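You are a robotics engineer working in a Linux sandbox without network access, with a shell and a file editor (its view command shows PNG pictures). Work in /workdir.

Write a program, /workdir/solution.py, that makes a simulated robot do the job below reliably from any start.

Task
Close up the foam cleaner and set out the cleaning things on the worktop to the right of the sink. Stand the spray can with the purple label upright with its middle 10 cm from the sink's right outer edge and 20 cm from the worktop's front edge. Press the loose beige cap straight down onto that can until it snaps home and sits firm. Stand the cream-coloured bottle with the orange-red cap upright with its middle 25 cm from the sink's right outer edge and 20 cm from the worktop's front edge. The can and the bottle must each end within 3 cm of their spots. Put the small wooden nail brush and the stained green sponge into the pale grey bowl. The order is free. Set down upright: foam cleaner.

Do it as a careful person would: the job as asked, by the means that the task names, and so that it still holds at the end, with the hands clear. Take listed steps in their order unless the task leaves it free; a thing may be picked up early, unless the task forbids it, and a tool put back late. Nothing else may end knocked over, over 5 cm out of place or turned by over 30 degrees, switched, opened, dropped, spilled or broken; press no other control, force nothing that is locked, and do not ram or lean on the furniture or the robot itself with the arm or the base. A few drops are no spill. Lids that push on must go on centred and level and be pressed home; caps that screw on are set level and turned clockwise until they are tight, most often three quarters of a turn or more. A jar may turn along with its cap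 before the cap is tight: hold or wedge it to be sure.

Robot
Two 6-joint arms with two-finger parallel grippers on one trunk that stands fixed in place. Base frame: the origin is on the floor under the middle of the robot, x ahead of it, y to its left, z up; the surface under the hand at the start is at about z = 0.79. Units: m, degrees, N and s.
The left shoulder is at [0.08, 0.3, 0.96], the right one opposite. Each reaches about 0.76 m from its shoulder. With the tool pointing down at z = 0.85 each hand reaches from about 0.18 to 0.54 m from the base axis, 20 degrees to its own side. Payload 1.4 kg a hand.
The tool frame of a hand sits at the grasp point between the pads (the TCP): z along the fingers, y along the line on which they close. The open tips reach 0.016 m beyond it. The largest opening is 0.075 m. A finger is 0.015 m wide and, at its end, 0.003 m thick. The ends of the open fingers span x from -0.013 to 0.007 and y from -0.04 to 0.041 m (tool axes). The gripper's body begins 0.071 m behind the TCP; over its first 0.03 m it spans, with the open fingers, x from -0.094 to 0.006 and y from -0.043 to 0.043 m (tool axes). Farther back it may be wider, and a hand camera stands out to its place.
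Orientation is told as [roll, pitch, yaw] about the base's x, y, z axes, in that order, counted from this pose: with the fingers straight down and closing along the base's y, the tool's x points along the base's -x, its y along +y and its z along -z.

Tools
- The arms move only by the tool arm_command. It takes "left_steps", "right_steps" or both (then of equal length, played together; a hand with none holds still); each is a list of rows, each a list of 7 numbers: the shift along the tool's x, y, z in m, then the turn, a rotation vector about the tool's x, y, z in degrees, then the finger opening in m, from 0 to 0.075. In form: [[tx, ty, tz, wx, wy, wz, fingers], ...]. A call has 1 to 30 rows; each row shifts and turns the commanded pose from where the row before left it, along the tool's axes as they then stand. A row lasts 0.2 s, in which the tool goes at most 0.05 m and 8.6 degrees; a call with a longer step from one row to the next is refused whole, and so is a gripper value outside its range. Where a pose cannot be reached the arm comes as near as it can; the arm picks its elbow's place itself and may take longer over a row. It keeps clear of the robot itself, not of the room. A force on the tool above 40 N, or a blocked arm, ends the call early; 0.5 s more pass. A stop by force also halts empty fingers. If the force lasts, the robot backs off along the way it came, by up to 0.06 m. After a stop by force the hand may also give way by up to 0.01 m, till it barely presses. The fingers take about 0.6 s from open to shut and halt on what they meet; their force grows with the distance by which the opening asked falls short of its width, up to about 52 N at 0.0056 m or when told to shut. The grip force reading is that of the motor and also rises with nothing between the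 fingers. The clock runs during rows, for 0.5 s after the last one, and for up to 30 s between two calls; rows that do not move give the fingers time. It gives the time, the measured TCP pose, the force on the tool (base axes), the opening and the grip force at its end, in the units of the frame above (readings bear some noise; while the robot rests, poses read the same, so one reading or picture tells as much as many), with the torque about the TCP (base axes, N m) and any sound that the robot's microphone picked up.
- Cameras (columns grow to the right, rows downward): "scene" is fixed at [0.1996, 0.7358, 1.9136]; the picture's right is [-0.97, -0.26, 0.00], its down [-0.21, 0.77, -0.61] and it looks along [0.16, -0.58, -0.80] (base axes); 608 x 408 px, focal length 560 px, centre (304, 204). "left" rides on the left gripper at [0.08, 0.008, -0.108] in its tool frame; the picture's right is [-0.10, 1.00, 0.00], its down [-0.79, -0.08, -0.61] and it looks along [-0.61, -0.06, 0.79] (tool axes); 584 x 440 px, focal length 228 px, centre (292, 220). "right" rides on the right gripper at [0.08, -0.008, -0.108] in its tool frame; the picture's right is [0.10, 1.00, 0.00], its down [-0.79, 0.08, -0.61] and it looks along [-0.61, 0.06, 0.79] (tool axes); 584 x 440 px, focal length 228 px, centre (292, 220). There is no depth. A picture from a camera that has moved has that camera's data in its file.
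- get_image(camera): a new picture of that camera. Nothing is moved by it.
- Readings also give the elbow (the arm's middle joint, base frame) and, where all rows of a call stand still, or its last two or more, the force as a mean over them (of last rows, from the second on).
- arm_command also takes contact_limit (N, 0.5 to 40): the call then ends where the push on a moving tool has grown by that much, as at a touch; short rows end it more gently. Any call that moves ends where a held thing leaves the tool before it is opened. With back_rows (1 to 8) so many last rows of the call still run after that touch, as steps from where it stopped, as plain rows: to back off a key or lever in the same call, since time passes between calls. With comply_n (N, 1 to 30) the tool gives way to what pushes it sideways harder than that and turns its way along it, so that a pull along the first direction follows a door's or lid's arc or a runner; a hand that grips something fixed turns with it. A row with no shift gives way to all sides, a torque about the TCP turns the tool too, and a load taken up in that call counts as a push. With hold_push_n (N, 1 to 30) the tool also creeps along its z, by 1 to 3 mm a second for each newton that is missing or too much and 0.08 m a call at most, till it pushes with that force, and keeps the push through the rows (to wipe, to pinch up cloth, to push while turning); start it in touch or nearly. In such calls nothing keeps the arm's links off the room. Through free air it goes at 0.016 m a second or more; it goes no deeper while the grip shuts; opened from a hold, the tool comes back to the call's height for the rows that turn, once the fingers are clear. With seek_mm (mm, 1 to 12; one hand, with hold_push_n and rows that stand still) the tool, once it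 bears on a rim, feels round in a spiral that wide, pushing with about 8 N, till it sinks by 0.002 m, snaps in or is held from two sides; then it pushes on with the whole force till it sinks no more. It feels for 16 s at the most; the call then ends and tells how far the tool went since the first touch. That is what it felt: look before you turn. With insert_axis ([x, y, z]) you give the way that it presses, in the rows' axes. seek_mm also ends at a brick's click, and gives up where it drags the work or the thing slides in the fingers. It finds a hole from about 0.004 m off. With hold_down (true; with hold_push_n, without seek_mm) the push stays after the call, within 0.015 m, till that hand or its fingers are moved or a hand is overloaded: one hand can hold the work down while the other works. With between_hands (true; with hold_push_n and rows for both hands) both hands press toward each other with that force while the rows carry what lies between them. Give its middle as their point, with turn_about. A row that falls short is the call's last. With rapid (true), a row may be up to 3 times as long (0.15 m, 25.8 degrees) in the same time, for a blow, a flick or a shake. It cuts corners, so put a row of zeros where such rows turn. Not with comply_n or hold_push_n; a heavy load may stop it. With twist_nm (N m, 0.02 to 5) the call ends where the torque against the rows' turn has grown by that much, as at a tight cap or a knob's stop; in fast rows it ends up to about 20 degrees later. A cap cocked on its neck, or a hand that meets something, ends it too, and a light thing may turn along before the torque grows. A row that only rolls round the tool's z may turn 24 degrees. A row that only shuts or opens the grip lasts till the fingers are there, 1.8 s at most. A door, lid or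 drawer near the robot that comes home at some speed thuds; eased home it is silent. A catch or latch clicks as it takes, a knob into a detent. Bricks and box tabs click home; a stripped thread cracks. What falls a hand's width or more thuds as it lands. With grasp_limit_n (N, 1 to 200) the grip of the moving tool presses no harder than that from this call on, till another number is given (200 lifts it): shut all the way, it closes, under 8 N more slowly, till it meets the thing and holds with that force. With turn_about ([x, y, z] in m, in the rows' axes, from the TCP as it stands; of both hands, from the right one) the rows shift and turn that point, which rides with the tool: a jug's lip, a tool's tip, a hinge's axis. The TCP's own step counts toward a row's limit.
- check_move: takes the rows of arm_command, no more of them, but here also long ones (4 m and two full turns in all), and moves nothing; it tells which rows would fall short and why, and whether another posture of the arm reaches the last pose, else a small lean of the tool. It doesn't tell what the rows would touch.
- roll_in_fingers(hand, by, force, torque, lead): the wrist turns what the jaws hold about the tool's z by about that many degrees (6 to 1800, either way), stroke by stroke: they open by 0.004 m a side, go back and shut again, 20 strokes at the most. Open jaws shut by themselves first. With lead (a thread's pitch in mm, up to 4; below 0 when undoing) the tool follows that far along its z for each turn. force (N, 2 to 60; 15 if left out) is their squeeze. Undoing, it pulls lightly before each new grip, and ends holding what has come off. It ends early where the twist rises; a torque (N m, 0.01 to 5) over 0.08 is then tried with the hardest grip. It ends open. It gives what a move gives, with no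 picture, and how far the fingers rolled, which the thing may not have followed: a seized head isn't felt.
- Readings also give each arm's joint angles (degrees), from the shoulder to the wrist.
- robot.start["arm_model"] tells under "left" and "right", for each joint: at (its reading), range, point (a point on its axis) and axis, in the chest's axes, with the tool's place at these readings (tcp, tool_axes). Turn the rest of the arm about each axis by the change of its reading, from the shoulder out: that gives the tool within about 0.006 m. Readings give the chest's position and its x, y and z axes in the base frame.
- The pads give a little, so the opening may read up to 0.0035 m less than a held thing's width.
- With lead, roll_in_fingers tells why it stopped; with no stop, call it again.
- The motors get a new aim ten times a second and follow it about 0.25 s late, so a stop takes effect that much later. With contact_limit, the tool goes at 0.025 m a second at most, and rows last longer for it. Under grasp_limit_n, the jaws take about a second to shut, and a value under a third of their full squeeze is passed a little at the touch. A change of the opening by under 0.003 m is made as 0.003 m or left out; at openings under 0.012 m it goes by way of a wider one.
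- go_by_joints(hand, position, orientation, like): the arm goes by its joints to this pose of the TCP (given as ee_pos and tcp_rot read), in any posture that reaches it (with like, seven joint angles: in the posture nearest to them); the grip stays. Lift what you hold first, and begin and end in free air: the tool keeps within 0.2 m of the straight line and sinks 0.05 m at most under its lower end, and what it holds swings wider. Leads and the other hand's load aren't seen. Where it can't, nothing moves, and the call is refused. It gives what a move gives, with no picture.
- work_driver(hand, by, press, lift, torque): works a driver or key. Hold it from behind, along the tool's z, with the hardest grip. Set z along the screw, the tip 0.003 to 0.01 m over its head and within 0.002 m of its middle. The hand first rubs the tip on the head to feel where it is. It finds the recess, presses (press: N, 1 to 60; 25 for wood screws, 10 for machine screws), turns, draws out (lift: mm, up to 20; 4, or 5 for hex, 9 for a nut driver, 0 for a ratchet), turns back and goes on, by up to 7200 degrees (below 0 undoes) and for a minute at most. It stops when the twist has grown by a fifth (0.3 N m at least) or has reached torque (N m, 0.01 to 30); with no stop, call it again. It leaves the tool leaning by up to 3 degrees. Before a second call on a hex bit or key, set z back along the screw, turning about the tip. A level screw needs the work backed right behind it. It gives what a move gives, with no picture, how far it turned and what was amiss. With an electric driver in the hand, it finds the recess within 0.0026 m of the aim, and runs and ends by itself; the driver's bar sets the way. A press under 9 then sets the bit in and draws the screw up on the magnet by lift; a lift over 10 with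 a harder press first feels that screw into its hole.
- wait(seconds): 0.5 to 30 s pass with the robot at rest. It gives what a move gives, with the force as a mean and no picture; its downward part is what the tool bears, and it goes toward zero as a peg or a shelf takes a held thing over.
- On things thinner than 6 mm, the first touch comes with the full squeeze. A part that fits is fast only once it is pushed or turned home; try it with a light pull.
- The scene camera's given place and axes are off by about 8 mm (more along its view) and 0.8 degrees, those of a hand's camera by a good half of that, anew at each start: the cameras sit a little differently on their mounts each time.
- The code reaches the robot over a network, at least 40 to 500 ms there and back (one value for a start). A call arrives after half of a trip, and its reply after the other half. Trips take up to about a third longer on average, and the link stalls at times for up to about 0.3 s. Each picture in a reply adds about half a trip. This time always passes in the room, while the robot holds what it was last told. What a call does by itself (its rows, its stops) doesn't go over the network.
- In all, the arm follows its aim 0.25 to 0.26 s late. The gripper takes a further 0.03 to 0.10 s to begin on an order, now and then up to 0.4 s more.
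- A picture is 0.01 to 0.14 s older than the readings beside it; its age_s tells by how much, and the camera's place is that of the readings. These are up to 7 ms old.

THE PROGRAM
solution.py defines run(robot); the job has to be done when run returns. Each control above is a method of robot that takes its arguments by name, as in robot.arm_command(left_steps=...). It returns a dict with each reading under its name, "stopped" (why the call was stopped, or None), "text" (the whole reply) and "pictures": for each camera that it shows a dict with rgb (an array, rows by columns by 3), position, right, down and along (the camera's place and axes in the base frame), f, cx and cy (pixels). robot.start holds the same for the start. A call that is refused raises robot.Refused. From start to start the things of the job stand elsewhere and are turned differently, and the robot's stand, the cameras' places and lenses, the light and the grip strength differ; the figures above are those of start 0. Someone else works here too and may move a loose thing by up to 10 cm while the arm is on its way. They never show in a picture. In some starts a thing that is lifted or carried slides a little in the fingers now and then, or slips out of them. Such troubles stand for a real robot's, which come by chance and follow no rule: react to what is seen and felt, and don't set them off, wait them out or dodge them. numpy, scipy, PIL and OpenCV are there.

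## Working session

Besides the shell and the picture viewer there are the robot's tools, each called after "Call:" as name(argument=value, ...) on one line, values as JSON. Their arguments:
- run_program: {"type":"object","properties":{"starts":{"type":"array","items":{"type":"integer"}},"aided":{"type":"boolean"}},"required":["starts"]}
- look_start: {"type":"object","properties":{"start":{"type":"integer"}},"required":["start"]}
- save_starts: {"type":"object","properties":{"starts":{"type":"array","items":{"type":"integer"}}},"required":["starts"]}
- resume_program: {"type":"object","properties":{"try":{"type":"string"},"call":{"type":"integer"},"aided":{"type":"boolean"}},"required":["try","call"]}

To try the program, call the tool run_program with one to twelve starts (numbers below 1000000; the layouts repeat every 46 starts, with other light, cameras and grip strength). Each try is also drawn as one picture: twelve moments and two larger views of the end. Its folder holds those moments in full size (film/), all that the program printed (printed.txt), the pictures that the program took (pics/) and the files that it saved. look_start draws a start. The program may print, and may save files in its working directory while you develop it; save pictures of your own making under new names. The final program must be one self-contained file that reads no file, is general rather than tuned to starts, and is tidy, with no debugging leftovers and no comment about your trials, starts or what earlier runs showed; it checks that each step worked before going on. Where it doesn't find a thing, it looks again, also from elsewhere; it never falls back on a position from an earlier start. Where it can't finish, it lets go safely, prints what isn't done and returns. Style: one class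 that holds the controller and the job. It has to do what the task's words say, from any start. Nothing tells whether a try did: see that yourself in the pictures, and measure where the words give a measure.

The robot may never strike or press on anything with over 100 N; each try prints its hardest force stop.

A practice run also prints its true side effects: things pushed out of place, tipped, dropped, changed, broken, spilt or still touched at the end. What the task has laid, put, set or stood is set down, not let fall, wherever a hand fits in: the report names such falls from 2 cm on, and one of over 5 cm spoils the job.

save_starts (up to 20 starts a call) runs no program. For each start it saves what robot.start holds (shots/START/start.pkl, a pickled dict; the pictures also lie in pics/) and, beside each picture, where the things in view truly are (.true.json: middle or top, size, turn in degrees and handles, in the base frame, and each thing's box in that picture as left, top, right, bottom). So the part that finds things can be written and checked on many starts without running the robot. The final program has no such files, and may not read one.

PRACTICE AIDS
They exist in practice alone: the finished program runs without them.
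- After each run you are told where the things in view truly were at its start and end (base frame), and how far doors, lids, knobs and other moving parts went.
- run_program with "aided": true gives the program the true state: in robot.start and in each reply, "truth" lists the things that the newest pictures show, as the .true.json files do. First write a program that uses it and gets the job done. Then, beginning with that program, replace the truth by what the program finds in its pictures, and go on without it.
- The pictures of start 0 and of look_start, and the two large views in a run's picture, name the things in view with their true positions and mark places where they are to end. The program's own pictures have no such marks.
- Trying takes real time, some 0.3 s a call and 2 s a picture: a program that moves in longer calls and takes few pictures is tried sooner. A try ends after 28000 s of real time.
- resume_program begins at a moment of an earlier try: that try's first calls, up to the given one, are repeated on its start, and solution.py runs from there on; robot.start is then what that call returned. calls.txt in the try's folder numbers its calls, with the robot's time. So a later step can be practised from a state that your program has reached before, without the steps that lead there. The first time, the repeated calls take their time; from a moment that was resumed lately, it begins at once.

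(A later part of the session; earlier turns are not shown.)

```bash
cd /workdir; cat src/00_head.py src/10_geom.py src/15_shapes.py src/16_kinds.py
```

```text
"""Close the foam cleaner and set out the cleaning things beside the sink.

The arms' readings are off by degrees, so the program first matches the grain of the
worktop and the wall between its pictures and works out each arm's true geometry from
that. Things are then found by colour and fitted by their outlines, and every move is
checked against what stands around. Lengths are in metres and angles in degrees.
"""
import collections
import contextlib
import itertools
from types import SimpleNamespace as Record

import cv2
import numpy as np
from scipy.spatial.transform import Rotation

TOP = 0.79
UP = np.array([0.0, 0.0, 1.0])
OPEN = 0.075
APPROACH = 0.08
BRUSHING = -0.002

# Where things are to stand, from the corner of the front edge and the sink's right edge.
SPOTS = {"can": np.array([0.20, -0.10]), "bottle": np.array([0.20, -0.25])}
ON_SPOT = 0.018
TRIES = 6

# The arms.
SIDE = {"left": 1.0, "right": -1.0}
UPPER_ARM, FOREARM, WRIST, SHOULDER, ELBOW_BEND = 0.264, 0.25225, 0.074, 0.02, 13.76
TOOL = np.array([0.044, 0.0, 0.1663])
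JOINT_RANGE = np.array([[-148, -88, ELBOW_BEND, -88, -88, -118], [148, 118, 175, 88, 88, 118]])
JOINT_GIVE = np.degrees(1 / np.array([80.0, 80.0, 80.0, 10.0, 10.0, 10.0]))
JOINT_LAG = np.array([0.2, 0.5, 0.4, 0.4, 0.28, 0.26])
# An arm that stands still under a greater load counts as blocked.
STANDING_LOAD = 3.7
UNREAD_GIVE = np.array([0.06, 0.1, 0.4])
POINTING_DOWN = np.diag([-1.0, 1.0, -1.0])
CAMERA_PLACE = {hand: np.array([0.08, 0.008 * side, -0.1076]) for hand, side in SIDE.items()}
CAMERA_AXES = {
    "left": Rotation.from_rotvec([-28.42, -31.36, 91.76], degrees=True).as_matrix(),
    "right": Rotation.from_rotvec([-30.56, -27.73, 81.10], degrees=True).as_matrix(),
}
# An arm's errors: joint zeros, shift and tilt of its base, unread give of three joints per
# N m, shift and turn of its camera.
ERROR_MEAN = np.r_[np.zeros(11), UNREAD_GIVE, np.zeros(6)]
ERROR_SPREAD = np.array([2.0] * 6 + [0.008] * 3 + [0.7] * 2 + [0.04, 0.08, 0.2]
                        + [0.004] * 3 + [0.35] * 3)
ARM_PLAY = np.array([0.0006] * 3 + [np.radians(0.15)] * 3)
SCENE_PLAY = np.array([0.008] * 3 + [np.radians(0.7)] * 3)

# Fitting outlines.
FIT_STEPS = 7
COLOUR_NOISE = np.array([0.02, 0.02, 0.07], np.float32)
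STEP_FILTER = np.array([[-0.15, -0.35, -0.5, 0, 0.5, 0.35, 0.15]], np.float32)
PLAIN_CONTRAST = 0.3
SURE = 0.85

# The first round of pictures: hand, place, heading, pitch and roll.
SURVEY = [
    ("left", (0.33, 0.30, 1.00), 0, 75, 0), ("right", (0.33, -0.30, 1.00), 0, 75, 0),
    ("left", (0.28, 0.24, 1.04), -45, 66, 10), ("right", (0.29, -0.42, 1.04), -20, 70, 0),
    ("left", (0.27, 0.16, 1.04), -30, 72, 25), ("right", (0.27, -0.18, 1.04), 25, 70, -25),
    ("left", (0.37, 0.14, 1.06), -32, 50, 0), ("right", (0.37, -0.14, 1.06), 32, 50, 0),
    ("left", (0.45, 0.17, 1.10), -5, 30, 0), ("right", (0.47, -0.19, 1.10), 5, 30, 0),
]


def turn(axis, degrees):
    """Rotation matrices about the x (0), y (1) or z (2) axis."""
    angle = np.radians(degrees)
    matrix = np.zeros(np.shape(angle) + (3, 3))
    a, b = (axis + 1) % 3, (axis + 2) % 3
    matrix[..., axis, axis] = 1
    matrix[..., a, a] = matrix[..., b, b] = np.cos(angle)
    matrix[..., b, a] = np.sin(angle)
    matrix[..., a, b] = -np.sin(angle)
    return matrix


def spin(vector):
    """Rotation matrices of rotation vectors in radians."""
    return Rotation.from_rotvec(vector).as_matrix()


def spin_of(matrix):
    return Rotation.from_matrix(matrix).as_rotvec()


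def aim(heading, pitch, roll=0.0):
    """Tool axes for fingers that point along a heading and by pitch below the level."""
    return turn(2, heading) @ turn(1, np.asarray(pitch) - 90.0) @ POINTING_DOWN @ turn(2, roll)


def arm_base(hand):
    return np.array([0.06, 0.3 * SIDE[hand], 0.96])


def forward(hand, q):
    """Tool axes and the places of shoulder, elbow, both wrist joints and the TCP."""
    axes = turn(2, q[..., 0])
    places = [arm_base(hand) + axes[..., 0] * SHOULDER]
    pitch = np.cumsum(q[..., 1:4], axis=-1)
    for k, (length, bend) in enumerate([(UPPER_ARM, 0), (FOREARM, ELBOW_BEND), (WRIST, 0)]):
        places.append(places[-1] + (axes @ turn(1, pitch[..., k] - bend))[..., 2] * length)
    axes = axes @ turn(1, pitch[..., 2]) @ turn(0, q[..., 4]) @ turn(2, q[..., 5])
    return axes, np.stack(places + [places[-1] + axes @ TOOL], axis=-2)


def inverse(hand, place, axes):
    """Joint angles for tool poses, and how much reach is left there."""
    wrist = place - axes @ TOOL - arm_base(hand)
    q1 = np.degrees(np.arctan2(wrist[..., 1], wrist[..., 0]))
    local = turn(2, -q1) @ axes
    q5 = -np.degrees(np.arcsin(np.clip(local[..., 1, 2], -1, 1)))
    pitch = (np.degrees(np.arctan2(local[..., 0, 2], local[..., 2, 2])) + 60) % 360 - 60
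    rest = turn(0, -q5) @ turn(1, -pitch) @ local
    q6 = np.degrees(np.arctan2(rest[..., 1, 0], rest[..., 0, 0]))
    out = np.hypot(wrist[..., 0], wrist[..., 1]) - SHOULDER - WRIST * np.sin(np.radians(pitch))
    up = wrist[..., 2] - WRIST * np.cos(np.radians(pitch))
    span = np.hypot(out, up)
    bend = np.arccos(np.clip(
        (span ** 2 - UPPER_ARM ** 2 - FOREARM ** 2) / (2 * UPPER_ARM * FOREARM), -1, 1))
    q2 = np.degrees(np.arctan2(out, up)
                    - np.arctan2(FOREARM * np.sin(bend), UPPER_ARM + FOREARM * np.cos(bend)))
    q3 = np.degrees(bend) + ELBOW_BEND
    return np.stack([q1, q2, q3, pitch - q2 - q3, q5, q6], axis=-1), UPPER_ARM + FOREARM - span


def sag(hand, q, error, load):
    """How far the three pitch joints give, unread, under the arm's own weight and a load."""
    axes, places = forward(hand, q)
    outward = turn(2, q[..., 0])[..., 0]
    out = np.einsum("...kj,...j->...k", places, outward)
    gripper = out[..., 3] + 0.06 * (axes[..., 2] * outward).sum(-1)
    middles = np.concatenate([(out[..., :3] + out[..., 1:4]) / 2, gripper[..., None]], axis=-1)
    weights = 9.81 * np.array([1.2, 1.0, 0.4, 0.9])
    return np.stack([error[11 + k] * (middles[..., k:] - out[..., k:k + 1]) @ weights[k:]
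                     + UNREAD_GIVE[k] * load * (out[..., 4] - out[..., k]) for k in range(3)], axis=-1)


def lift_per_newton(hand, q):
    """How far ahead of the joints their aims must lie to bear a newton at the TCP."""
    heights = forward(hand, q[..., None, :] + np.eye(7, 6) * 0.01)[1][..., 4, 2]
    return (heights[..., :6] - heights[..., 6:]) / np.radians(0.01) * JOINT_GIVE


def true_tool(hand, q, error, load=0.0):
    """Where the tool truly is when the joints read q."""
    angles = q + error[:6]
    angles[..., 1:4] += sag(hand, q, error, load)
    axes, places = forward(hand, angles)
    tilt, base = turn(0, error[9]) @ turn(1, error[10]), arm_base(hand)
    return base + error[6:9] + (places[..., 4, :] - base) @ tilt.T, tilt @ axes


def true_joints(hand, place, axes, error, load=0.0):
    """What the joints have to read for a true tool pose, and the leeway left to the arm."""
    tilt, base = turn(0, error[9]) @ turn(1, error[10]), arm_base(hand)
    angles, reach = inverse(hand, base + (place - base - error[6:9]) @ tilt, tilt.T @ axes)
    q = angles - error[:6]
    for _ in range(2):
        q[..., 1:4] = (angles - error[:6])[..., 1:4] - sag(hand, q, error, load)
    free = np.minimum(q - JOINT_RANGE[0], JOINT_RANGE[1] - q).min(axis=-1)
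    return q, np.minimum(reach, 0.002 * free)


def camera_mount(hand, error):
    return CAMERA_PLACE[hand] + error[14:17], spin(np.radians(error[17:20])) @ CAMERA_AXES[hand]


def true_camera(hand, q, error, load=0.0):
    place, axes = true_tool(hand, q, error, load)
    offset, mount = camera_mount(hand, error)
    return place + axes @ offset, axes @ mount


def pose_gap(pose, other):
    return np.concatenate([pose[0] - other[0], spin_of(pose[1] @ other[1].T)])


def project(view, points):
    """Pixels and depths of points in a view."""
    local = (points - view.place) @ view.axes
    depth = local[..., 2]
    return local[..., :2] / np.maximum(depth, 1e-3)[..., None] * view.f + view.centre, depth


def paint(mask, view, points, value=0, rim=1):
    """Fill the convex outline that points have in a view into a mask, with a rim of pixels."""
    pixels, depth = project(view, points)
    if (depth > 0.01).sum() > 2:
        shape = cv2.convexHull(np.clip(pixels[depth > 0.01], -5000, 5000).astype(np.int32))
        cv2.polylines(cv2.fillConvexPoly(mask, shape, value), [shape], True, value, rim)


def rays(view, pixels):
    flat = (pixels - view.centre) / view.f
    return np.concatenate([flat, np.ones(flat.shape[:-1] + (1,))], axis=-1) @ view.axes.T


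def sheet(corner, across, down, width, height, cell):
    """A rectangle in space, divided into cells like a picture."""
    return Record(corner=np.array(corner, float), steps=np.array([across, down], float) * cell,
                  normal=np.cross(across, down).astype(float), cell=cell,
                  size=(round(width / cell), round(height / cell)))


def rectify(view, image, plane, blend=cv2.INTER_LINEAR):
    """Throw one of a view's images onto a sheet."""
    local = view.axes.T @ np.column_stack([*plane.steps, plane.corner - view.place])
    lens = np.array([[view.f, 0, view.centre[0]], [0, view.f, view.centre[1]], [0, 0, 1]])
    flat = cv2.warpPerspective(image, lens @ local, plane.size, flags=blend | cv2.WARP_INVERSE_MAP)
    flat[local[2, 0] * np.arange(plane.size[0]) + local[2, 1] * np.arange(plane.size[1])[:, None]
         + local[2, 2] < 0.02] = 0
    return flat


def blur(image, sigma):
    return cv2.GaussianBlur(image, (0, 0), sigma)


def sample(image, pixels):
    """Bilinear values of an image at an array of pixels (rows by columns by 2)."""
    return cv2.remap(image, pixels.astype(np.float32), None, cv2.INTER_LINEAR)


def step_in(profile, width):
    """Where a profile rises most from one stretch of that width to the next."""
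    rise = np.convolve(profile, np.repeat([1.0, -1.0], width), "valid")
    return rise.argmax() + width - 0.5


def altered(record, **changes):
    return Record(**{**vars(record), **changes})


def better_half(values):
    return np.sort(values)[len(values) // 2:].mean()


def unit(vectors):
    return vectors / np.maximum(np.linalg.norm(vectors, axis=-1, keepdims=True), 1e-9)


def heading_of(vector):
    return np.degrees(np.arctan2(vector[..., 1], vector[..., 0]))


def tilt_of(axes):
    return np.degrees(np.arccos(np.clip(axes[..., 2, 2], -1, 1)))


def compose(pose, inner):
    """The pose of something that is given in the frame of another pose."""
    return pose[0] + (pose[1] @ inner[0][..., None])[..., 0], pose[1] @ inner[1]


def invert(pose):
    return -(pose[1].mT @ pose[0][..., None])[..., 0], pose[1].mT


def backed(pose, back=0.0, up=0.0):
    """A tool pose drawn back along the fingers and raised."""
    return pose[0] - back * pose[1][..., 2] + up * UP, pose[1]


def route(start, goal, bends, share):
    """Poses at shares of the way from start to goal, bent by waves in place, heading and pitch."""
    waves = np.sin(np.pi * share[:, None] * np.arange(1, bends.shape[-2] + 1)) @ bends
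    axes = spin(share[:, None] * spin_of(goal[1] @ start[1].T)) @ start[1]
    return (start[0] + share[:, None] * (goal[0] - start[0]) + waves[..., :3],
            turn(2, waves[..., 3]) @ axes @ turn(1, waves[..., 4]))


def eased(count):
    """Shares of a way that begin and end gently."""
    return (1 - np.cos(np.linspace(0, np.pi, count + 1)[1:])) / 2


def strides(places, axes):
    """The effort of each step of a route, counting six millimetres for a degree."""
    cosine = ((axes[..., 1:, :, :] * axes[..., :-1, :, :]).sum(axis=(-1, -2)) - 1) / 2
    return np.hypot(np.linalg.norm(np.diff(places, axis=-2), axis=-1),
                    0.006 * np.degrees(np.arccos(np.clip(cosine, -1, 1))))


def distances(points, blocks):
    """Distance of points from the nearest of some upright blocks (see block)."""
    def outside(a, b):
        within = np.minimum(np.maximum(a, b), 0)
        return np.sqrt(np.maximum(a, 0) ** 2 + np.maximum(b, 0) ** 2) + within

    x, y, z = (points[..., k].astype(np.float32) for k in range(3))
    nearest = np.full(x.shape, np.inf, np.float32)
    for mx, my, low, high, length, width, corner, heading in blocks.astype(np.float32):
        cos, sin = np.cos(np.radians(heading)), np.sin(np.radians(heading))
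        flat = outside(np.abs((x - mx) * cos + (y - my) * sin) - (length / 2 - corner),
                       np.abs((y - my) * cos - (x - mx) * sin) - (width / 2 - corner)) - corner
        nearest = np.minimum(nearest, outside(flat, np.maximum(low - z, z - high)))
    return nearest


def gripper_parts(opening):
    """Convex pieces of the gripper in the tool's axes, as its own camera sees them."""
    gap = opening / 2
    finger = np.array([[0.003, gap, 0.017], [-0.008, gap, 0.017], [0.003, gap + 0.003, 0.017],
                       [0.007, gap, -0.06], [0.007, gap + 0.028, -0.055], [-0.05, gap, -0.045],
                       [-0.05, gap + 0.028, -0.055], [-0.09, gap, -0.07]])
    rail = np.array(list(itertools.product([-0.085, 0.007], [-0.055, 0.055], [-0.07, -0.08])))
    motor = np.array(list(itertools.product([-0.085, 0.0], [-0.04, 0.04], [-0.08, -0.12])))
    return finger, finger * [1, -1, 1], rail, motor


def hand_spheres(opening):
    """Spheres (x, y, z, radius) that cover the hand, in the tool's axes."""
    finger = np.array([[-0.003, 0.001, 0.012, 0.005], [-0.005, 0.003, -0.003, 0.007],
                       [-0.003, 0.007, -0.022, 0.01], [-0.02, 0.007, -0.024, 0.01],
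                       [-0.006, 0.012, -0.042, 0.013], [-0.034, 0.012, -0.044, 0.013],
                       [-0.007, 0.016, -0.058, 0.014], [-0.04, 0.016, -0.06, 0.014],
                       [-0.072, 0.012, -0.062, 0.014]]) + [0, opening / 2, 0, 0]
    rail = [[x, y, -0.086, 0.02] for x in (-0.012, -0.044, -0.076) for y in (-0.026, 0, 0.026)]
    motor = [[-0.044, 0, -0.12, 0.038], [-0.044, 0, -0.165, 0.042]]
    camera = [[0.01, 0, -0.125, 0.01], [0.045, 0, -0.122, 0.01], [0.086, 0, -0.116, 0.024]]
    return np.vstack([finger, finger * [1, -1, 1, 1], rail, motor, camera])


# Spheres along the arm: shares of the five joint places, and the radius.
ARM_SPHERES = np.array([[1 - t, t, 0, 0, 0, 0.045] for t in (0.25, 0.5, 0.75, 1)]
                       + [[0, 1 - t, t, 0, 0, 0.042] for t in (0.2, 0.4, 0.6, 0.8, 1)]
                       + [[0, 0, 0.5, 0.5, 0, 0.045]])


def loop(height, length, width=None, corner=None, count=32):
    """Points round a level rectangle with rounded corners; a circle if only a length is given."""
    width = length if width is None else width
    corner = width / 2 if corner is None else corner
    angle = (np.arange(count) + 0.5) * 2 * np.pi / count
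    way = np.column_stack([np.cos(angle), np.sin(angle)])
    flat = np.sign(way) * [length / 2 - corner, width / 2 - corner] + corner * way
    return np.column_stack([flat, np.full(count, height)])


def hull(*loops):
    return np.vstack(loops)


def block(low, high, length, width=None, corner=0.0, at=(0.0, 0.0), heading=0.0):
    """An upright block with rounded corners; a cylinder if only a length is given."""
    if width is None:
        width, corner = length, length / 2
    return [*at, low, high, length, width, corner, heading]


def placed(blocks, place, heading):
    blocks = np.array(blocks)
    blocks[:, :2] = blocks[:, :2] @ turn(2, heading)[:2, :2].T + place[:2]
    return blocks + [0, 0, place[2], place[2], 0, 0, 0, heading]


# Colours as redness, blueness and brightness against the worktop, and their spread.
PURPLE = (0.38, 0.5, -0.6), (0.11, 0.16, 0.6)
ORANGE_RED = (0.53, -0.1, -0.42), (0.09, 0.08, 0.4)
BEIGE = (0.005, -0.082, 0.15), (0.022, 0.022, 0.3)
WOOD = (0.178, -0.24, 0.0), (0.035, 0.045, 0.4)
SHADED_WOOD = (0.16, -0.2, -0.3), (0.045, 0.055, 0.45)
OLIVE = (0.0, -0.46, -0.5), (0.05, 0.08, 0.5)
GREEN = (-0.43, -0.12, -0.65), (0.1, 0.09, 0.5)
PALE_GREY = (-0.023, 0.042, 0.24), (0.02, 0.022, 0.22)
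DARK_BROWN = (0.2, -0.09, -1.0), (0.07, 0.08, 0.25)

CAP_SEAT = 0.13
# The bowl's width at four heights.
BOWL_WALL = np.array([[0.004, 0.063], [0.02, 0.107], [0.04, 0.136], [0.068, 0.148]])


def gripped(heights, pitches, width, force, weight, shifts=(0.0,), leans=(0,), along=None, at=(0, 0),
            rise=0.0, looks=(APPROACH, 0.035, 0.0), tracked=True):
    """The ways to grip a thing.

    Along is the fingers' heading on it, unless any will do. Rise is the share of the way in and
    out that goes straight down and up instead of along the fingers, and looks are the distances
    on that way from which the thing shows well. A tracked thing also shows well in the fingers.
    """
    return Record(heights=heights, pitches=pitches, width=width, force=force, weight=weight, shifts=shifts,
                  leans=leans, along=along, at=np.r_[at, 0], rise=rise, looks=looks, tracked=tracked,
                  opening=np.clip(width + 0.02, 0.03, OPEN))


def drawn_off(grip, pose, distance):
    """A tool pose on the way to or from a grip."""
    return backed(pose, distance * (1 - grip.rise), distance * grip.rise)


def kind_of(colour, patch, radius, ring, contrast, outlines, blocks, bands=(), turns=(), span=0.9, grip=None):
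    """A kind of thing, about the middle of its foot.

    It is found, up to span from the sink, by a patch of its colour and at the given turns on that
    patch (none if it is round), and fitted by the outlines of convex pieces and by bands on its
    near side, which show with the given contrast. The blocks are the room that it takes.
    """
    return Record(colour=colour, patch=patch, radius=radius, ring=ring, contrast=contrast, turns=turns,
                  span=span, outlines=outlines, bands=bands, blocks=blocks, grip=grip)


def rolled_over(kind, roll, colour, patch):
    """A kind of block-shaped thing as it lies after it has fallen and rolled about its length."""
    _, _, _, height, length, width, *_ = kind.blocks[0]
    axes = turn(0, roll)
    place = -axes @ (height / 2 * UP)
    length, width, height = np.abs(axes) @ [length, width, height]
    grip = gripped((height - 0.011,), kind.grip.pitches, width, kind.grip.force, kind.grip.weight,
                   tracked=False, **LENGTHWISE)
    return kind_of(colour, patch, kind.radius, kind.ring, kind.contrast,
                   [place + height / 2 * UP + outline @ axes.T for outline in kind.outlines],
                   [block(0, height, length, width)], turns=(0, 180), grip=grip)


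def thing_at(name, kind, place, axes):
    return Record(name=name, kind=kind, place=place, axes=axes)


def points_of(thing):
    return thing.place + hull(*thing.kind.outlines) @ thing.axes.T


def levelled(thing):
    """A level stand-in for a thing that lies askew, to be gripped at its middle without more looks."""
    grip, half = thing.kind.grip, thing.kind.blocks[0][3] / 2 * UP
    grip = altered(grip, looks=(), tracked=False, opening=min(grip.width + 0.026, OPEN))
    return thing_at(thing.name, altered(thing.kind, grip=grip),
                    thing.place + thing.axes @ half - half, turn(2, heading_of(thing.axes[:, 0])))


LENGTHWISE = dict(shifts=(0.0, -0.012, 0.012, -0.024, 0.024), leans=(0, -10, 10, -20, 20), along=0)
KINDS = {
    "can": kind_of(
        PURPLE, patch=(0, 0, 0.112), radius=0.02, ring=0.06, contrast=0.4,
        outlines=[hull(loop(0.003, 0.062), loop(0.126, 0.062)),
                  hull(loop(0.126, 0.062), loop(0.15, 0.028)),
                  hull(loop(0.152, 0.015), loop(0.168, 0.015))],
        bands=[loop(0.016, 0.062), loop(0.098, 0.062)],
        blocks=[block(0, 0.128, 0.062), block(0.128, 0.142, 0.05), block(0.142, 0.17, 0.028)],
        grip=gripped((0.09, 0.105), (45, 37, 30, 22, 15, 8), 0.062, 45, 3.2, shifts=(0.0, -0.008))),
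    "capped can": kind_of(
        PURPLE, patch=(0, 0, 0.112), radius=0.02, ring=0.06, contrast=0.4,
        outlines=[hull(loop(0.003, 0.062), loop(CAP_SEAT + 0.0445, 0.061)), loop(CAP_SEAT + 0.0445, 0.06)],
        bands=[loop(0.016, 0.062), loop(0.098, 0.062), loop(0.126, 0.062)],
        blocks=[block(0, CAP_SEAT + 0.046, 0.062)],
        grip=gripped((0.09, 0.105), (37, 30, 22, 15), 0.062, 45, 3.3)),
    "cap": kind_of(
        BEIGE, patch=(0, 0, 0.042), radius=0.022, ring=0.04, contrast=0.28,
        outlines=[hull(loop(0, 0.061), loop(0.0445, 0.06)), loop(0.0445, 0.06)],
        blocks=[block(0, 0.046, 0.061)],
        grip=gripped((0.029,), (70, 62, 55, 48), 0.061, 3, 0.1)),
    "bottle": kind_of(
        ORANGE_RED, patch=(0, 0, 0.232), radius=0.01, ring=0.024, contrast=0.38, turns=range(0, 180, 30),
        outlines=[hull(loop(0.221, 0.031), loop(0.244, 0.031)),
                  hull(*(loop(z, 0.081) * [1, 0.62, 1] for z in (0, 0.06, 0.1, 0.14, 0.178)),
                       loop(0.215, 0.029))],
        blocks=[block(0, 0.182, 0.08, 0.046, 0.022), block(0.182, 0.2, 0.066, 0.04, 0.019),
                block(0.2, 0.214, 0.044, 0.034, 0.017), block(0.214, 0.244, 0.031)],
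        grip=gripped((0.228,), (30, 22, 15, 9, 3), 0.03, 45, 4.4)),
    "brush": kind_of(
        WOOD, patch=(0, 0, 0.03), radius=0.018, ring=0.03, contrast=0.41, turns=(0,),
        outlines=[hull(loop(0.016, 0.095, 0.036, 0.013), loop(0.031, 0.095, 0.036, 0.013),
                       loop(0.034, 0.089, 0.03, 0.013))],
        blocks=[block(0, 0.034, 0.095, 0.036, 0.012)],
        grip=gripped((0.026,), (80, 70, 60, 50), 0.036, 25, 0.4, **LENGTHWISE)),
    "sponge": kind_of(
        GREEN, patch=(0, 0, 0.031), radius=0.028, ring=0.05, contrast=0.42, turns=(0,),
        outlines=[hull(loop(0.001, 0.097, 0.061, 0.005), loop(0.031, 0.097, 0.061, 0.005))],
        blocks=[block(0, 0.034, 0.097, 0.061, 0.005)],
        grip=gripped((0.023,), (80, 70, 60, 50), 0.06, 10, 0.2, tracked=False, **LENGTHWISE)),
    "bowl": kind_of(
        PALE_GREY, patch=(0, 0, 0.066), radius=0.06, ring=0.136, contrast=0.32,
        outlines=[loop(*BOWL_WALL[-1]), hull(*(loop(*ring) for ring in BOWL_WALL))],
        blocks=[block(0, 0.068, 0.15)]),
    "holder": kind_of(
        DARK_BROWN, patch=(0.068, 0, 0.2), radius=0.015, ring=0.024, contrast=0.4,
        turns=range(0, 360, 30), span=0.42,
        outlines=[hull(loop(0, 0.096, 0.076, 0.002), loop(0.15, 0.096, 0.076, 0.002)),
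                  loop(0.15, 0.096, 0.076, 0.002)],
        blocks=[block(0, 0.105, 0.096, 0.076), block(0, 0.15, 0.048, 0.076, at=(0.024, 0)),
                block(0, 0.15, 0.002, 0.076, at=(-0.047, 0)), block(0, 0.15, 0.096, 0.002, at=(0, 0.037)),
                block(0, 0.15, 0.096, 0.002, at=(0, -0.037)), block(0.15, 0.19, 0.03, 0.056, at=(0.052, 0)),
                block(0.19, 0.228, 0.03, 0.056, at=(0.069, 0))],
        grip=gripped((0.139,), (42, 36, 30), 0.002, 45, 2.5, shifts=(0.0, 0.008), along=90, at=(-0.047, 0),
                     rise=0.65, looks=(APPROACH,), tracked=False)),
}
FALLEN = {
    "brush": [rolled_over(KINDS["brush"], 90, SHADED_WOOD, (0, -0.008, 0.026)),
              rolled_over(KINDS["brush"], 180, SHADED_WOOD, (0, 0, 0.008))],
    "sponge": [rolled_over(KINDS["sponge"], 90, OLIVE, (0, 0.005, 0.05)),
               rolled_over(KINDS["sponge"], 180, OLIVE, (0, 0, 0.03))],
}
# Where the foot of a thing may be that has fallen into the bowl or onto its rim, and its slope.
BOWL_RESTS = [((0, 0, 0.02), 0), ((0.02, 0, 0.028), 22), ((0.042, 0, 0.04), 45), ((0, 0.06, 0.068), 0)]

# Room to keep out of, from the corner of the front edge and the sink's right edge: the wall
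# with its kerb, the sink, the taps, and what is stored along the wall.
WORKTOP_DEPTH = 0.578
KEEP_OUT = [
    block(0, 1.2, 0.2, 3.0, at=(WORKTOP_DEPTH + 0.1, 0)),
    block(0, 0.11, 0.2, 3.0, at=(WORKTOP_DEPTH + 0.078, 0)),
    block(0, 0.075, 0.36, 0.5, at=(0.3, 0.31)),
    block(0, 0.4, 0.3, 0.18, at=(0.43, 0.39)),
    block(0, 0.08, 0.055, at=(0.508, 0.062)),
    block(0, 0.33, 0.024, at=(0.508, 0.062)),
    block(0.23, 0.335, 0.17, 0.026, 0.01, at=(0.44, 0.09), heading=157),
    block(0, 0.24, 0.02, at=(0.373, 0.119)),
    block(0, 0.2, 0.046, 0.08, 0.022, at=(0.527, -0.046)),
    block(0.2, 0.254, 0.034, at=(0.527, -0.046)),
    block(0, 0.37, 0.12, at=(0.503, -0.472)),
]
# Where to look, from that corner, for a thing that has not been seen.
HIDING_PLACES = [(0.5, -0.2, 0.1), (0.33, -0.12, 0.06), (0.12, -0.2, 0.04), (0.25, -0.5, 0.04), (0.5, -0.12, 0.12)]
ROBOT_BODY = np.array([block(0, 0.81, 0.32, 1.2)]
                      + [block(0, 1.1, 0.09, at=arm_base(hand)[:2]) for hand in SIDE])
EDGE_ROUNDING = np.array([0.003, -0.002, 0.0])
```

```bash
cd /workdir; cat src/20_class.py src/30_calib.py src/40_see.py
```

```text
class CleaningJob:
    """The controller of the two arms, and the job. What has not worked raises RuntimeError."""

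    def __init__(self, robot):
        self.robot = robot
        self.reading = robot.start
        self.arms = {
            hand: Record(hand=hand, error=ERROR_MEAN, mean=ERROR_MEAN,
                         certainty=np.diag(ERROR_SPREAD ** -2), command=self.read_pose(hand),
                         lead=np.zeros(6), trim=np.zeros(6), load=0.0, opening=OPEN, held=None)
            for hand in SIDE}
        for arm in self.arms.values():
            arm.aims, arm.goal = self.joints(arm), self.pose(arm)
        self.planes = {"top": sheet([0.84, 0.5, TOP], [0, -1, 0], [-1, 0, 0], 1.3, 0.64, 0.002)}
        self.map, self.scene_pose, self.white, self.corner = [], None, {}, None
        self.kinds, self.things = dict(KINDS), {}
        self.in_bowl, self.drops, self.holder_home = {}, collections.Counter(), None
        self.snapped = self.reviewed = False
        self.random = np.random.default_rng(0)

    def note(self, *words):  #DEV
        text = " ".join(np.array2string(w, precision=1, suppress_small=True) if isinstance(w, np.ndarray)  #DEV
                        else "%.2f" % w if isinstance(w, float) else str(w) for w in words)  #DEV
        if hasattr(self.robot, "note"): self.robot.note(text, self)  #DEV

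    def read_pose(self, hand):
        axes = Rotation.from_euler("xyz", self.reading[hand + "_tcp_rot"], degrees=True).as_matrix()
        return np.array(self.reading[hand + "_ee_pos"], float), axes @ POINTING_DOWN

    def joints(self, arm):
        return inverse(arm.hand, *self.read_pose(arm.hand))[0]

    def pose(self, arm):
        """The true pose of an arm's tool."""
        return true_tool(arm.hand, self.joints(arm), arm.error, arm.load)

    def width(self, arm):
        return self.reading[arm.hand + "_grip_width"]

    def body(self, arm, q, opening):
        """Spheres that cover an arm and its hand."""
        joints = forward(arm.hand, q)[1]
        place, axes = true_tool(arm.hand, q, arm.error)
        hand = hand_spheres(opening)
        centres = ARM_SPHERES[:, :5] @ joints, place[..., None, :] + hand[:, :3] @ axes.mT
        return np.concatenate(centres, axis=-2), np.r_[ARM_SPHERES[:, 5], hand[:, 3]]

    # ------------------------------------------------------------------ pictures

    def look(self, name):
        """Take a picture and find out where its camera truly was."""
        view = self.make_view(name, self.robot.get_image(camera=name)["pictures"][name])
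        if self.map and name != "scene" and abs(self.arms[name].load) < 1:
            self.locate(view)
        self.last_view = view  #DEV
        if hasattr(self.robot, "view"): self.robot.view(view)  #DEV
        return view

    def make_view(self, name, picture):
        """Wrap a picture with the best guess of its camera's true pose."""
        view = Record(name=name, rgb=np.ascontiguousarray(picture["rgb"]), f=picture["f"],
                      centre=np.array([picture["cx"], picture["cy"]]) - 0.5, grain={}, colours={})
        if name == "scene":
            u, _, vt = np.linalg.svd(np.column_stack([picture[k] for k in ("right", "down", "along")]))
            view.given = np.array(picture["position"], float), u @ vt
            view.place, view.axes = self.scene_pose or view.given
        else:
            arm = self.arms[name]
            view.q = self.joints(arm)
            view.place, view.axes = true_camera(name, view.q, arm.error, arm.load)
        view.clear = self.robot_mask(view)
        return view

    def robot_mask(self, view):
        """1 where no part of the robot hides the view."""
        clear = np.ones(view.rgb.shape[:2], np.uint8)
        for arm in self.arms.values():
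            if arm.hand == view.name:
                place, axes = self.tool_in(view)
                for part in gripper_parts(self.width(arm)):
                    paint(clear, view, place + part @ axes.T)
            else:
                centres, radii = self.body(arm, self.joints(arm), OPEN)
                for pixel, depth, radius in zip(*project(view, centres), radii):
                    if depth > 0.04:
                        size = (radius + 0.008) * view.f / depth
                        cv2.circle(clear, pixel.astype(int).tolist(), int(size), 0, -1)
        return cv2.erode(clear, np.ones((5, 5), np.uint8))

    def tool_in(self, view):
        """The true tool pose at the moment of a hand's picture."""
        mount = camera_mount(view.name, self.arms[view.name].error)
        return compose((view.place, view.axes), invert(mount))

    # --------------------------------------------------------------- calibration

    def grain(self, view, key):
        """The fine pattern of the worktop or wall as a view shows it, and where it is sharp."""
        plane = self.planes[key]
        grey = np.log(cv2.cvtColor(view.rgb, cv2.COLOR_RGB2GRAY).astype(np.float32) + 8)
        rows, columns = np.mgrid[:grey.shape[0], :grey.shape[1]]
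        gap = (plane.corner - view.place) @ plane.normal
        steep = rays(view, np.stack([columns, rows], axis=-1)) @ plane.normal * np.sign(gap)
        sharp = steep > np.sqrt(abs(gap) / view.f / (3.5 * plane.cell))
        valid = rectify(view, view.clear * sharp, plane, cv2.INTER_NEAREST)
        image = blur(rectify(view, grey - np.median(grey), plane, cv2.INTER_CUBIC), 1.0)
        image -= blur(image, 5)
        view.grain[key] = image / np.sqrt(blur(image * image, 8) + 0.004 ** 2), valid

    @staticmethod
    def keypoints(image, valid):
        sift = cv2.SIFT_create(contrastThreshold=0.02)
        grey = np.clip(image * 45 + 128, 0, 255).astype(np.uint8)
        found = {point.pt: point for point in sift.detect(grey, cv2.erode(valid, np.ones((7, 7))))}
        points = sorted(found.values(), key=lambda point: -point.response * point.size)[:2000]
        for point in points:
            point.angle = 0
        points, marks = sift.compute(grey, points)
        return np.array([point.pt for point in points], np.float32).reshape(-1, 2), marks

    @staticmethod
    def match_keypoints(first, second, reach=60):
        """Matching cells of two sheets that may be far out of register."""
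        (a, marks_a), (b, marks_b) = first, second
        if min(len(a), len(b)) < 20:
            return None
        cost = (marks_a ** 2).sum(1)[:, None] + (marks_b ** 2).sum(1) - 2 * marks_a @ marks_b.T
        for axis in range(2):
            cost[np.abs(a[:, None, axis] - b[:, axis]) > reach] = np.inf
        own, partner = np.arange(len(a)), cost.argmin(axis=1)
        best, mutual = cost[own, partner], cost.argmin(axis=0)[partner] == own
        cost[own, partner] = np.inf
        good = mutual & (best < 0.72 * cost.min(axis=1))
        if good.sum() < 16:
            return None
        a, b = a[good], b[partner[good]]
        fits = cv2.findHomography(a, b, cv2.RANSAC, 2.5)[1].ravel() > 0
        return (a[fits], b[fits]) if fits.sum() >= 16 else None

    @staticmethod
    def match_patches(first, second, reach=7, half=10, step=14):
        """Matching cells of two sheets that are nearly in register."""
        (image_a, valid_a), (image_b, valid_b) = first, second
        wide = half + reach
        both = cv2.erode(valid_a & valid_b, np.ones((2 * half + 1, 2 * half + 1)))
        pairs = []
        for y, x in np.argwhere(both[wide:-wide:step, wide:-wide:step]) * step + wide:
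            score = cv2.matchTemplate(image_b[y - wide:y + wide + 1, x - wide:x + wide + 1],
                                      image_a[y - half:y + half + 1, x - half:x + half + 1],
                                      cv2.TM_CCOEFF_NORMED)
            _, peak, _, (u, v) = cv2.minMaxLoc(score)
            if peak < 0.6 or not (0 < u < 2 * reach and 0 < v < 2 * reach):
                continue
            (nw, north, ne), (west, _, east), (sw, south, se) = score[v - 1:v + 2, u - 1:u + 2]
            gx, gy = (east - west) / 2, (south - north) / 2
            xx, yy, xy = 2 * peak - east - west, 2 * peak - north - south, (ne + sw - nw - se) / 4
            det = xx * yy - xy * xy
            if det > 0.02 * (xx + yy) > 0:
                pairs.append((x, y, x + u - reach + (yy * gx - xy * gy) / det,
                              y + v - reach + (xx * gy - xy * gx) / det))
        return np.hsplit(np.array(pairs), 2) if len(pairs) >= 6 else None

    def link(self, key, first, second, cells):
        plane = self.planes[key]
        a, b = (project(view, plane.corner + own @ plane.steps)[0]
                for view, own in zip((first, second), cells))
        return Record(key=key, first=first, second=second, a=a, b=b)

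    def link_terms(self, link):
        """Weighted misfits of a link, with their slopes for both poses and the plane."""
        plane, first, second = self.planes[link.key], link.first, link.second
        ray = rays(first, link.a)
        steep = ray @ plane.normal
        depth = (plane.corner - first.place) @ plane.normal / steep
        point = first.place + ray * depth[:, None]
        pixel, far = project(second, point)
        flat = (pixel - second.centre) / second.f
        by_point = (second.axes.T[:2] - flat[:, :, None] * second.axes.T[2]) \
            * (second.f / np.maximum(far, 0.02))[:, None, None]
        by_plane = by_point @ (ray / steep[:, None])[:, :, None]
        by_place = by_point - by_plane * plane.normal
        slopes = np.concatenate([
            by_place, np.cross((point - first.place)[:, None], by_place),
            -by_point, np.cross(by_point, (point - second.place)[:, None]),
            by_plane * (link.key == "wall")], axis=-1)
        stretch = by_place @ first.axes[:, :2] * (depth / first.f)[:, None, None]
        weight = np.linalg.inv(np.linalg.cholesky(np.eye(2) + stretch @ stretch.mT)) / 0.3
        return (weight @ (pixel - link.b)[:, :, None])[..., 0], weight @ slopes

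    def pose_terms(self, view):
        """Weighted gap between a view's pose and the one the readings give, with slopes."""
        pose = view.place, view.axes
        if view.name == "scene":
            return pose_gap(pose, view.given) / SCENE_PLAY, np.diag(1 / SCENE_PLAY)
        error = self.arms[view.name].error
        expected = true_camera(view.name, view.q, error)
        if not hasattr(view, "slopes"):
            view.slopes = np.column_stack([
                pose_gap(true_camera(view.name, view.q, error + step), expected) / step.sum()
                for step in np.diag(ERROR_SPREAD / 100)])
        return (pose_gap(pose, expected) / ARM_PLAY,
                np.hstack([np.eye(6), -view.slopes]) / ARM_PLAY[:, None])

    def adjust(self, views, links, rounds, lenient, free_wall=False):
        """Fit the views' poses and the arms' errors to the links; return the normal matrix."""
        count, width = 6 * len(views), len(ERROR_MEAN)
        slots = {id(view): 6 * k + np.arange(6) for k, view in enumerate(views)}
        slots.update({hand: count + width * k + np.arange(width) for k, hand in enumerate(SIDE)})
        wall = count + 2 * width
        fixed = np.full(6, wall + 1)
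        for k in range(rounds):
            normal, pull = np.zeros((wall + 2, wall + 2)), np.zeros(wall + 2)

            def add(where, misfit, slopes):
                normal[np.ix_(where, where)] += slopes.T @ slopes
                pull[where] -= slopes.T @ misfit

            for link in links:
                misfit, slopes = self.link_terms(link)
                size = np.linalg.norm(misfit, axis=1)
                trust = (1 + (size / max(1.2, lenient * 0.4 ** k)) ** 2) ** -0.5
                link.agreed = int((size < 2).sum())
                add(np.r_[slots.get(id(link.first), fixed), slots[id(link.second)],
                          wall if free_wall else wall + 1],
                    (misfit * trust[:, None]).ravel(), (slopes * trust[:, None, None]).reshape(-1, 13))
            for view in views:
                add(np.r_[slots[id(view)], slots.get(view.name, [])].astype(int),
                    *self.pose_terms(view))
            for hand, arm in self.arms.items():
                normal[np.ix_(slots[hand], slots[hand])] += arm.certainty
                pull[slots[hand]] += arm.certainty @ (arm.mean - arm.error)
            normal[wall, wall] += 1 / 0.05 ** 2
            step = np.linalg.solve(normal[:-1, :-1], pull[:-1])
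            for view in views:
                view.place = view.place + step[slots[id(view)][:3]]
                view.axes = spin(step[slots[id(view)][3:]]) @ view.axes
            for hand, arm in self.arms.items():
                arm.error = arm.error + step[slots[hand]]
            if free_wall:
                self.planes["wall"].corner += self.planes["wall"].normal * step[wall]
        return normal[:-1, :-1], slots

    def register(self, views, rounds):
        """Match the patterns between all pairs of views and adjust to them."""
        links = []
        for key in self.planes:
            for view in views:
                self.grain(view, key)
            for first, second in itertools.combinations(views, 2):
                cells = self.match_patches(first.grain[key], second.grain[key])
                if cells is not None:
                    links.append(self.link(key, first, second, cells))
        normal, slots = self.adjust(views, links, rounds, 20, free_wall="wall" in self.planes)
        return links, normal, slots

    def calibrate(self, views):
        """Work out the arms' errors from a round of views, which then serve as the map."""
        for view in views:
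            self.grain(view, "top")
        marks = [self.keypoints(*view.grain["top"]) for view in views]
        links = []
        for i, j in itertools.combinations(range(len(views)), 2):
            cells = self.match_keypoints(marks[i], marks[j])
            if cells is not None:
                links.append(self.link("top", views[i], views[j], cells))
        self.adjust(views, links, 8, 150)
        self.register(views, 5)
        self.find_white(views)
        self.find_edges(views)
        self.planes["wall"] = sheet([self.corner[0] + WORKTOP_DEPTH, self.corner[1] + 0.6, 1.5],
                                    [0, -1, 0], [0, 0, -1], 0.9, 0.66, 0.003)
        links, normal, slots = self.register(views, 6)
        self.find_edges(views)
        for hand, arm in self.arms.items():
            arm.mean, arm.certainty = arm.error, normal[np.ix_(slots[hand], slots[hand])]
        for view in views:
            view.agreed = sum(link.agreed for link in links
                              if view is link.first or view is link.second)
            if view.name == "scene":
                self.scene_pose = view.place, view.axes
        self.map = [view for view in views if view.agreed >= 60]
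        for view, key in itertools.product(self.map, self.planes):
            self.grain(view, key)

    def locate(self, view):
        """Find a new hand view's true pose in the map, and learn more about its arm."""
        links = []
        for key in self.planes:
            self.grain(view, key)
            shared = [(view.grain[key][1] & known.grain[key][1]).sum() for known in self.map]
            for k in np.argsort(shared)[-4:]:
                cells = self.match_patches(self.map[k].grain[key], view.grain[key])
                if cells is not None:
                    links.append(self.link(key, self.map[k], view, cells))
        before = view.place, view.axes  #DEV
        normal, slots = self.adjust([view], links, 5, 20)
        arm, own = self.arms[view.name], np.ix_(slots[view.name], slots[view.name])
        arm.mean, arm.certainty = arm.error, np.linalg.inv(np.linalg.inv(normal)[own])
        self.note("  locate", sum(link.agreed for link in links), pose_gap((view.place, view.axes), before) * ([1000] * 3 + [57.3] * 3))  #DEV

    # -------------------------------------------------------------------- seeing

    def find_white(self, views):
        """Take each camera's colour of the worktop as its neutral."""
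        patch = sheet([0.6, -0.05, TOP], [0, -1, 0], [-1, 0, 0], 0.55, 0.3, 0.005)
        for name in {view.name for view in views}:
            seen = [rectify(view, blur(view.rgb, 2), patch)[rectify(view, view.clear, patch) > 0]
                    for view in views if view.name == name]
            self.white[name] = np.median(self.log_colour(np.concatenate(seen)), axis=0)

    @staticmethod
    def log_colour(rgb):
        """Redness, blueness and brightness, as logarithms."""
        red, green, blue = np.moveaxis(np.log(rgb.astype(np.float32) + 6), -1, 0)
        return np.stack([red - green, blue - green, (red + green + blue) / 3], axis=-1)

    def colour(self, view):
        if "all" not in view.colours:
            view.colours["all"] = self.log_colour(view.rgb) - self.white[view.name]
        return view.colours["all"]

    def find_edges(self, views):
        """Find the worktop's front edge and the sink's right outer edge."""
        plane = sheet([0.1, -0.5, TOP], [0, 1, 0], [1, 0, 0], 1.0, 0.6, 0.002)
        layers = np.ma.masked_array(
            [rectify(view, self.colour(view), plane) for view in views],
            [np.dstack([rectify(view, view.clear, plane) == 0] * 3) for view in views])
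        red, blue, bright = np.moveaxis(np.ma.median(layers, axis=0).filled(0), -1, 0)
        foreign = np.clip(np.hypot(red, blue) / 0.15 + np.maximum(-bright - 0.3, 0) / 0.4, 0, 1)
        front = step_in(-foreign.mean(axis=1), 8)
        rows = slice(int(front) + 65, int(front) + 130)
        side = step_in(np.clip(blue[rows] / 0.12, 0, 1).mean(axis=0), 25)
        self.corner = plane.corner + np.array([front, side, 0]) * plane.cell + EDGE_ROUNDING
```

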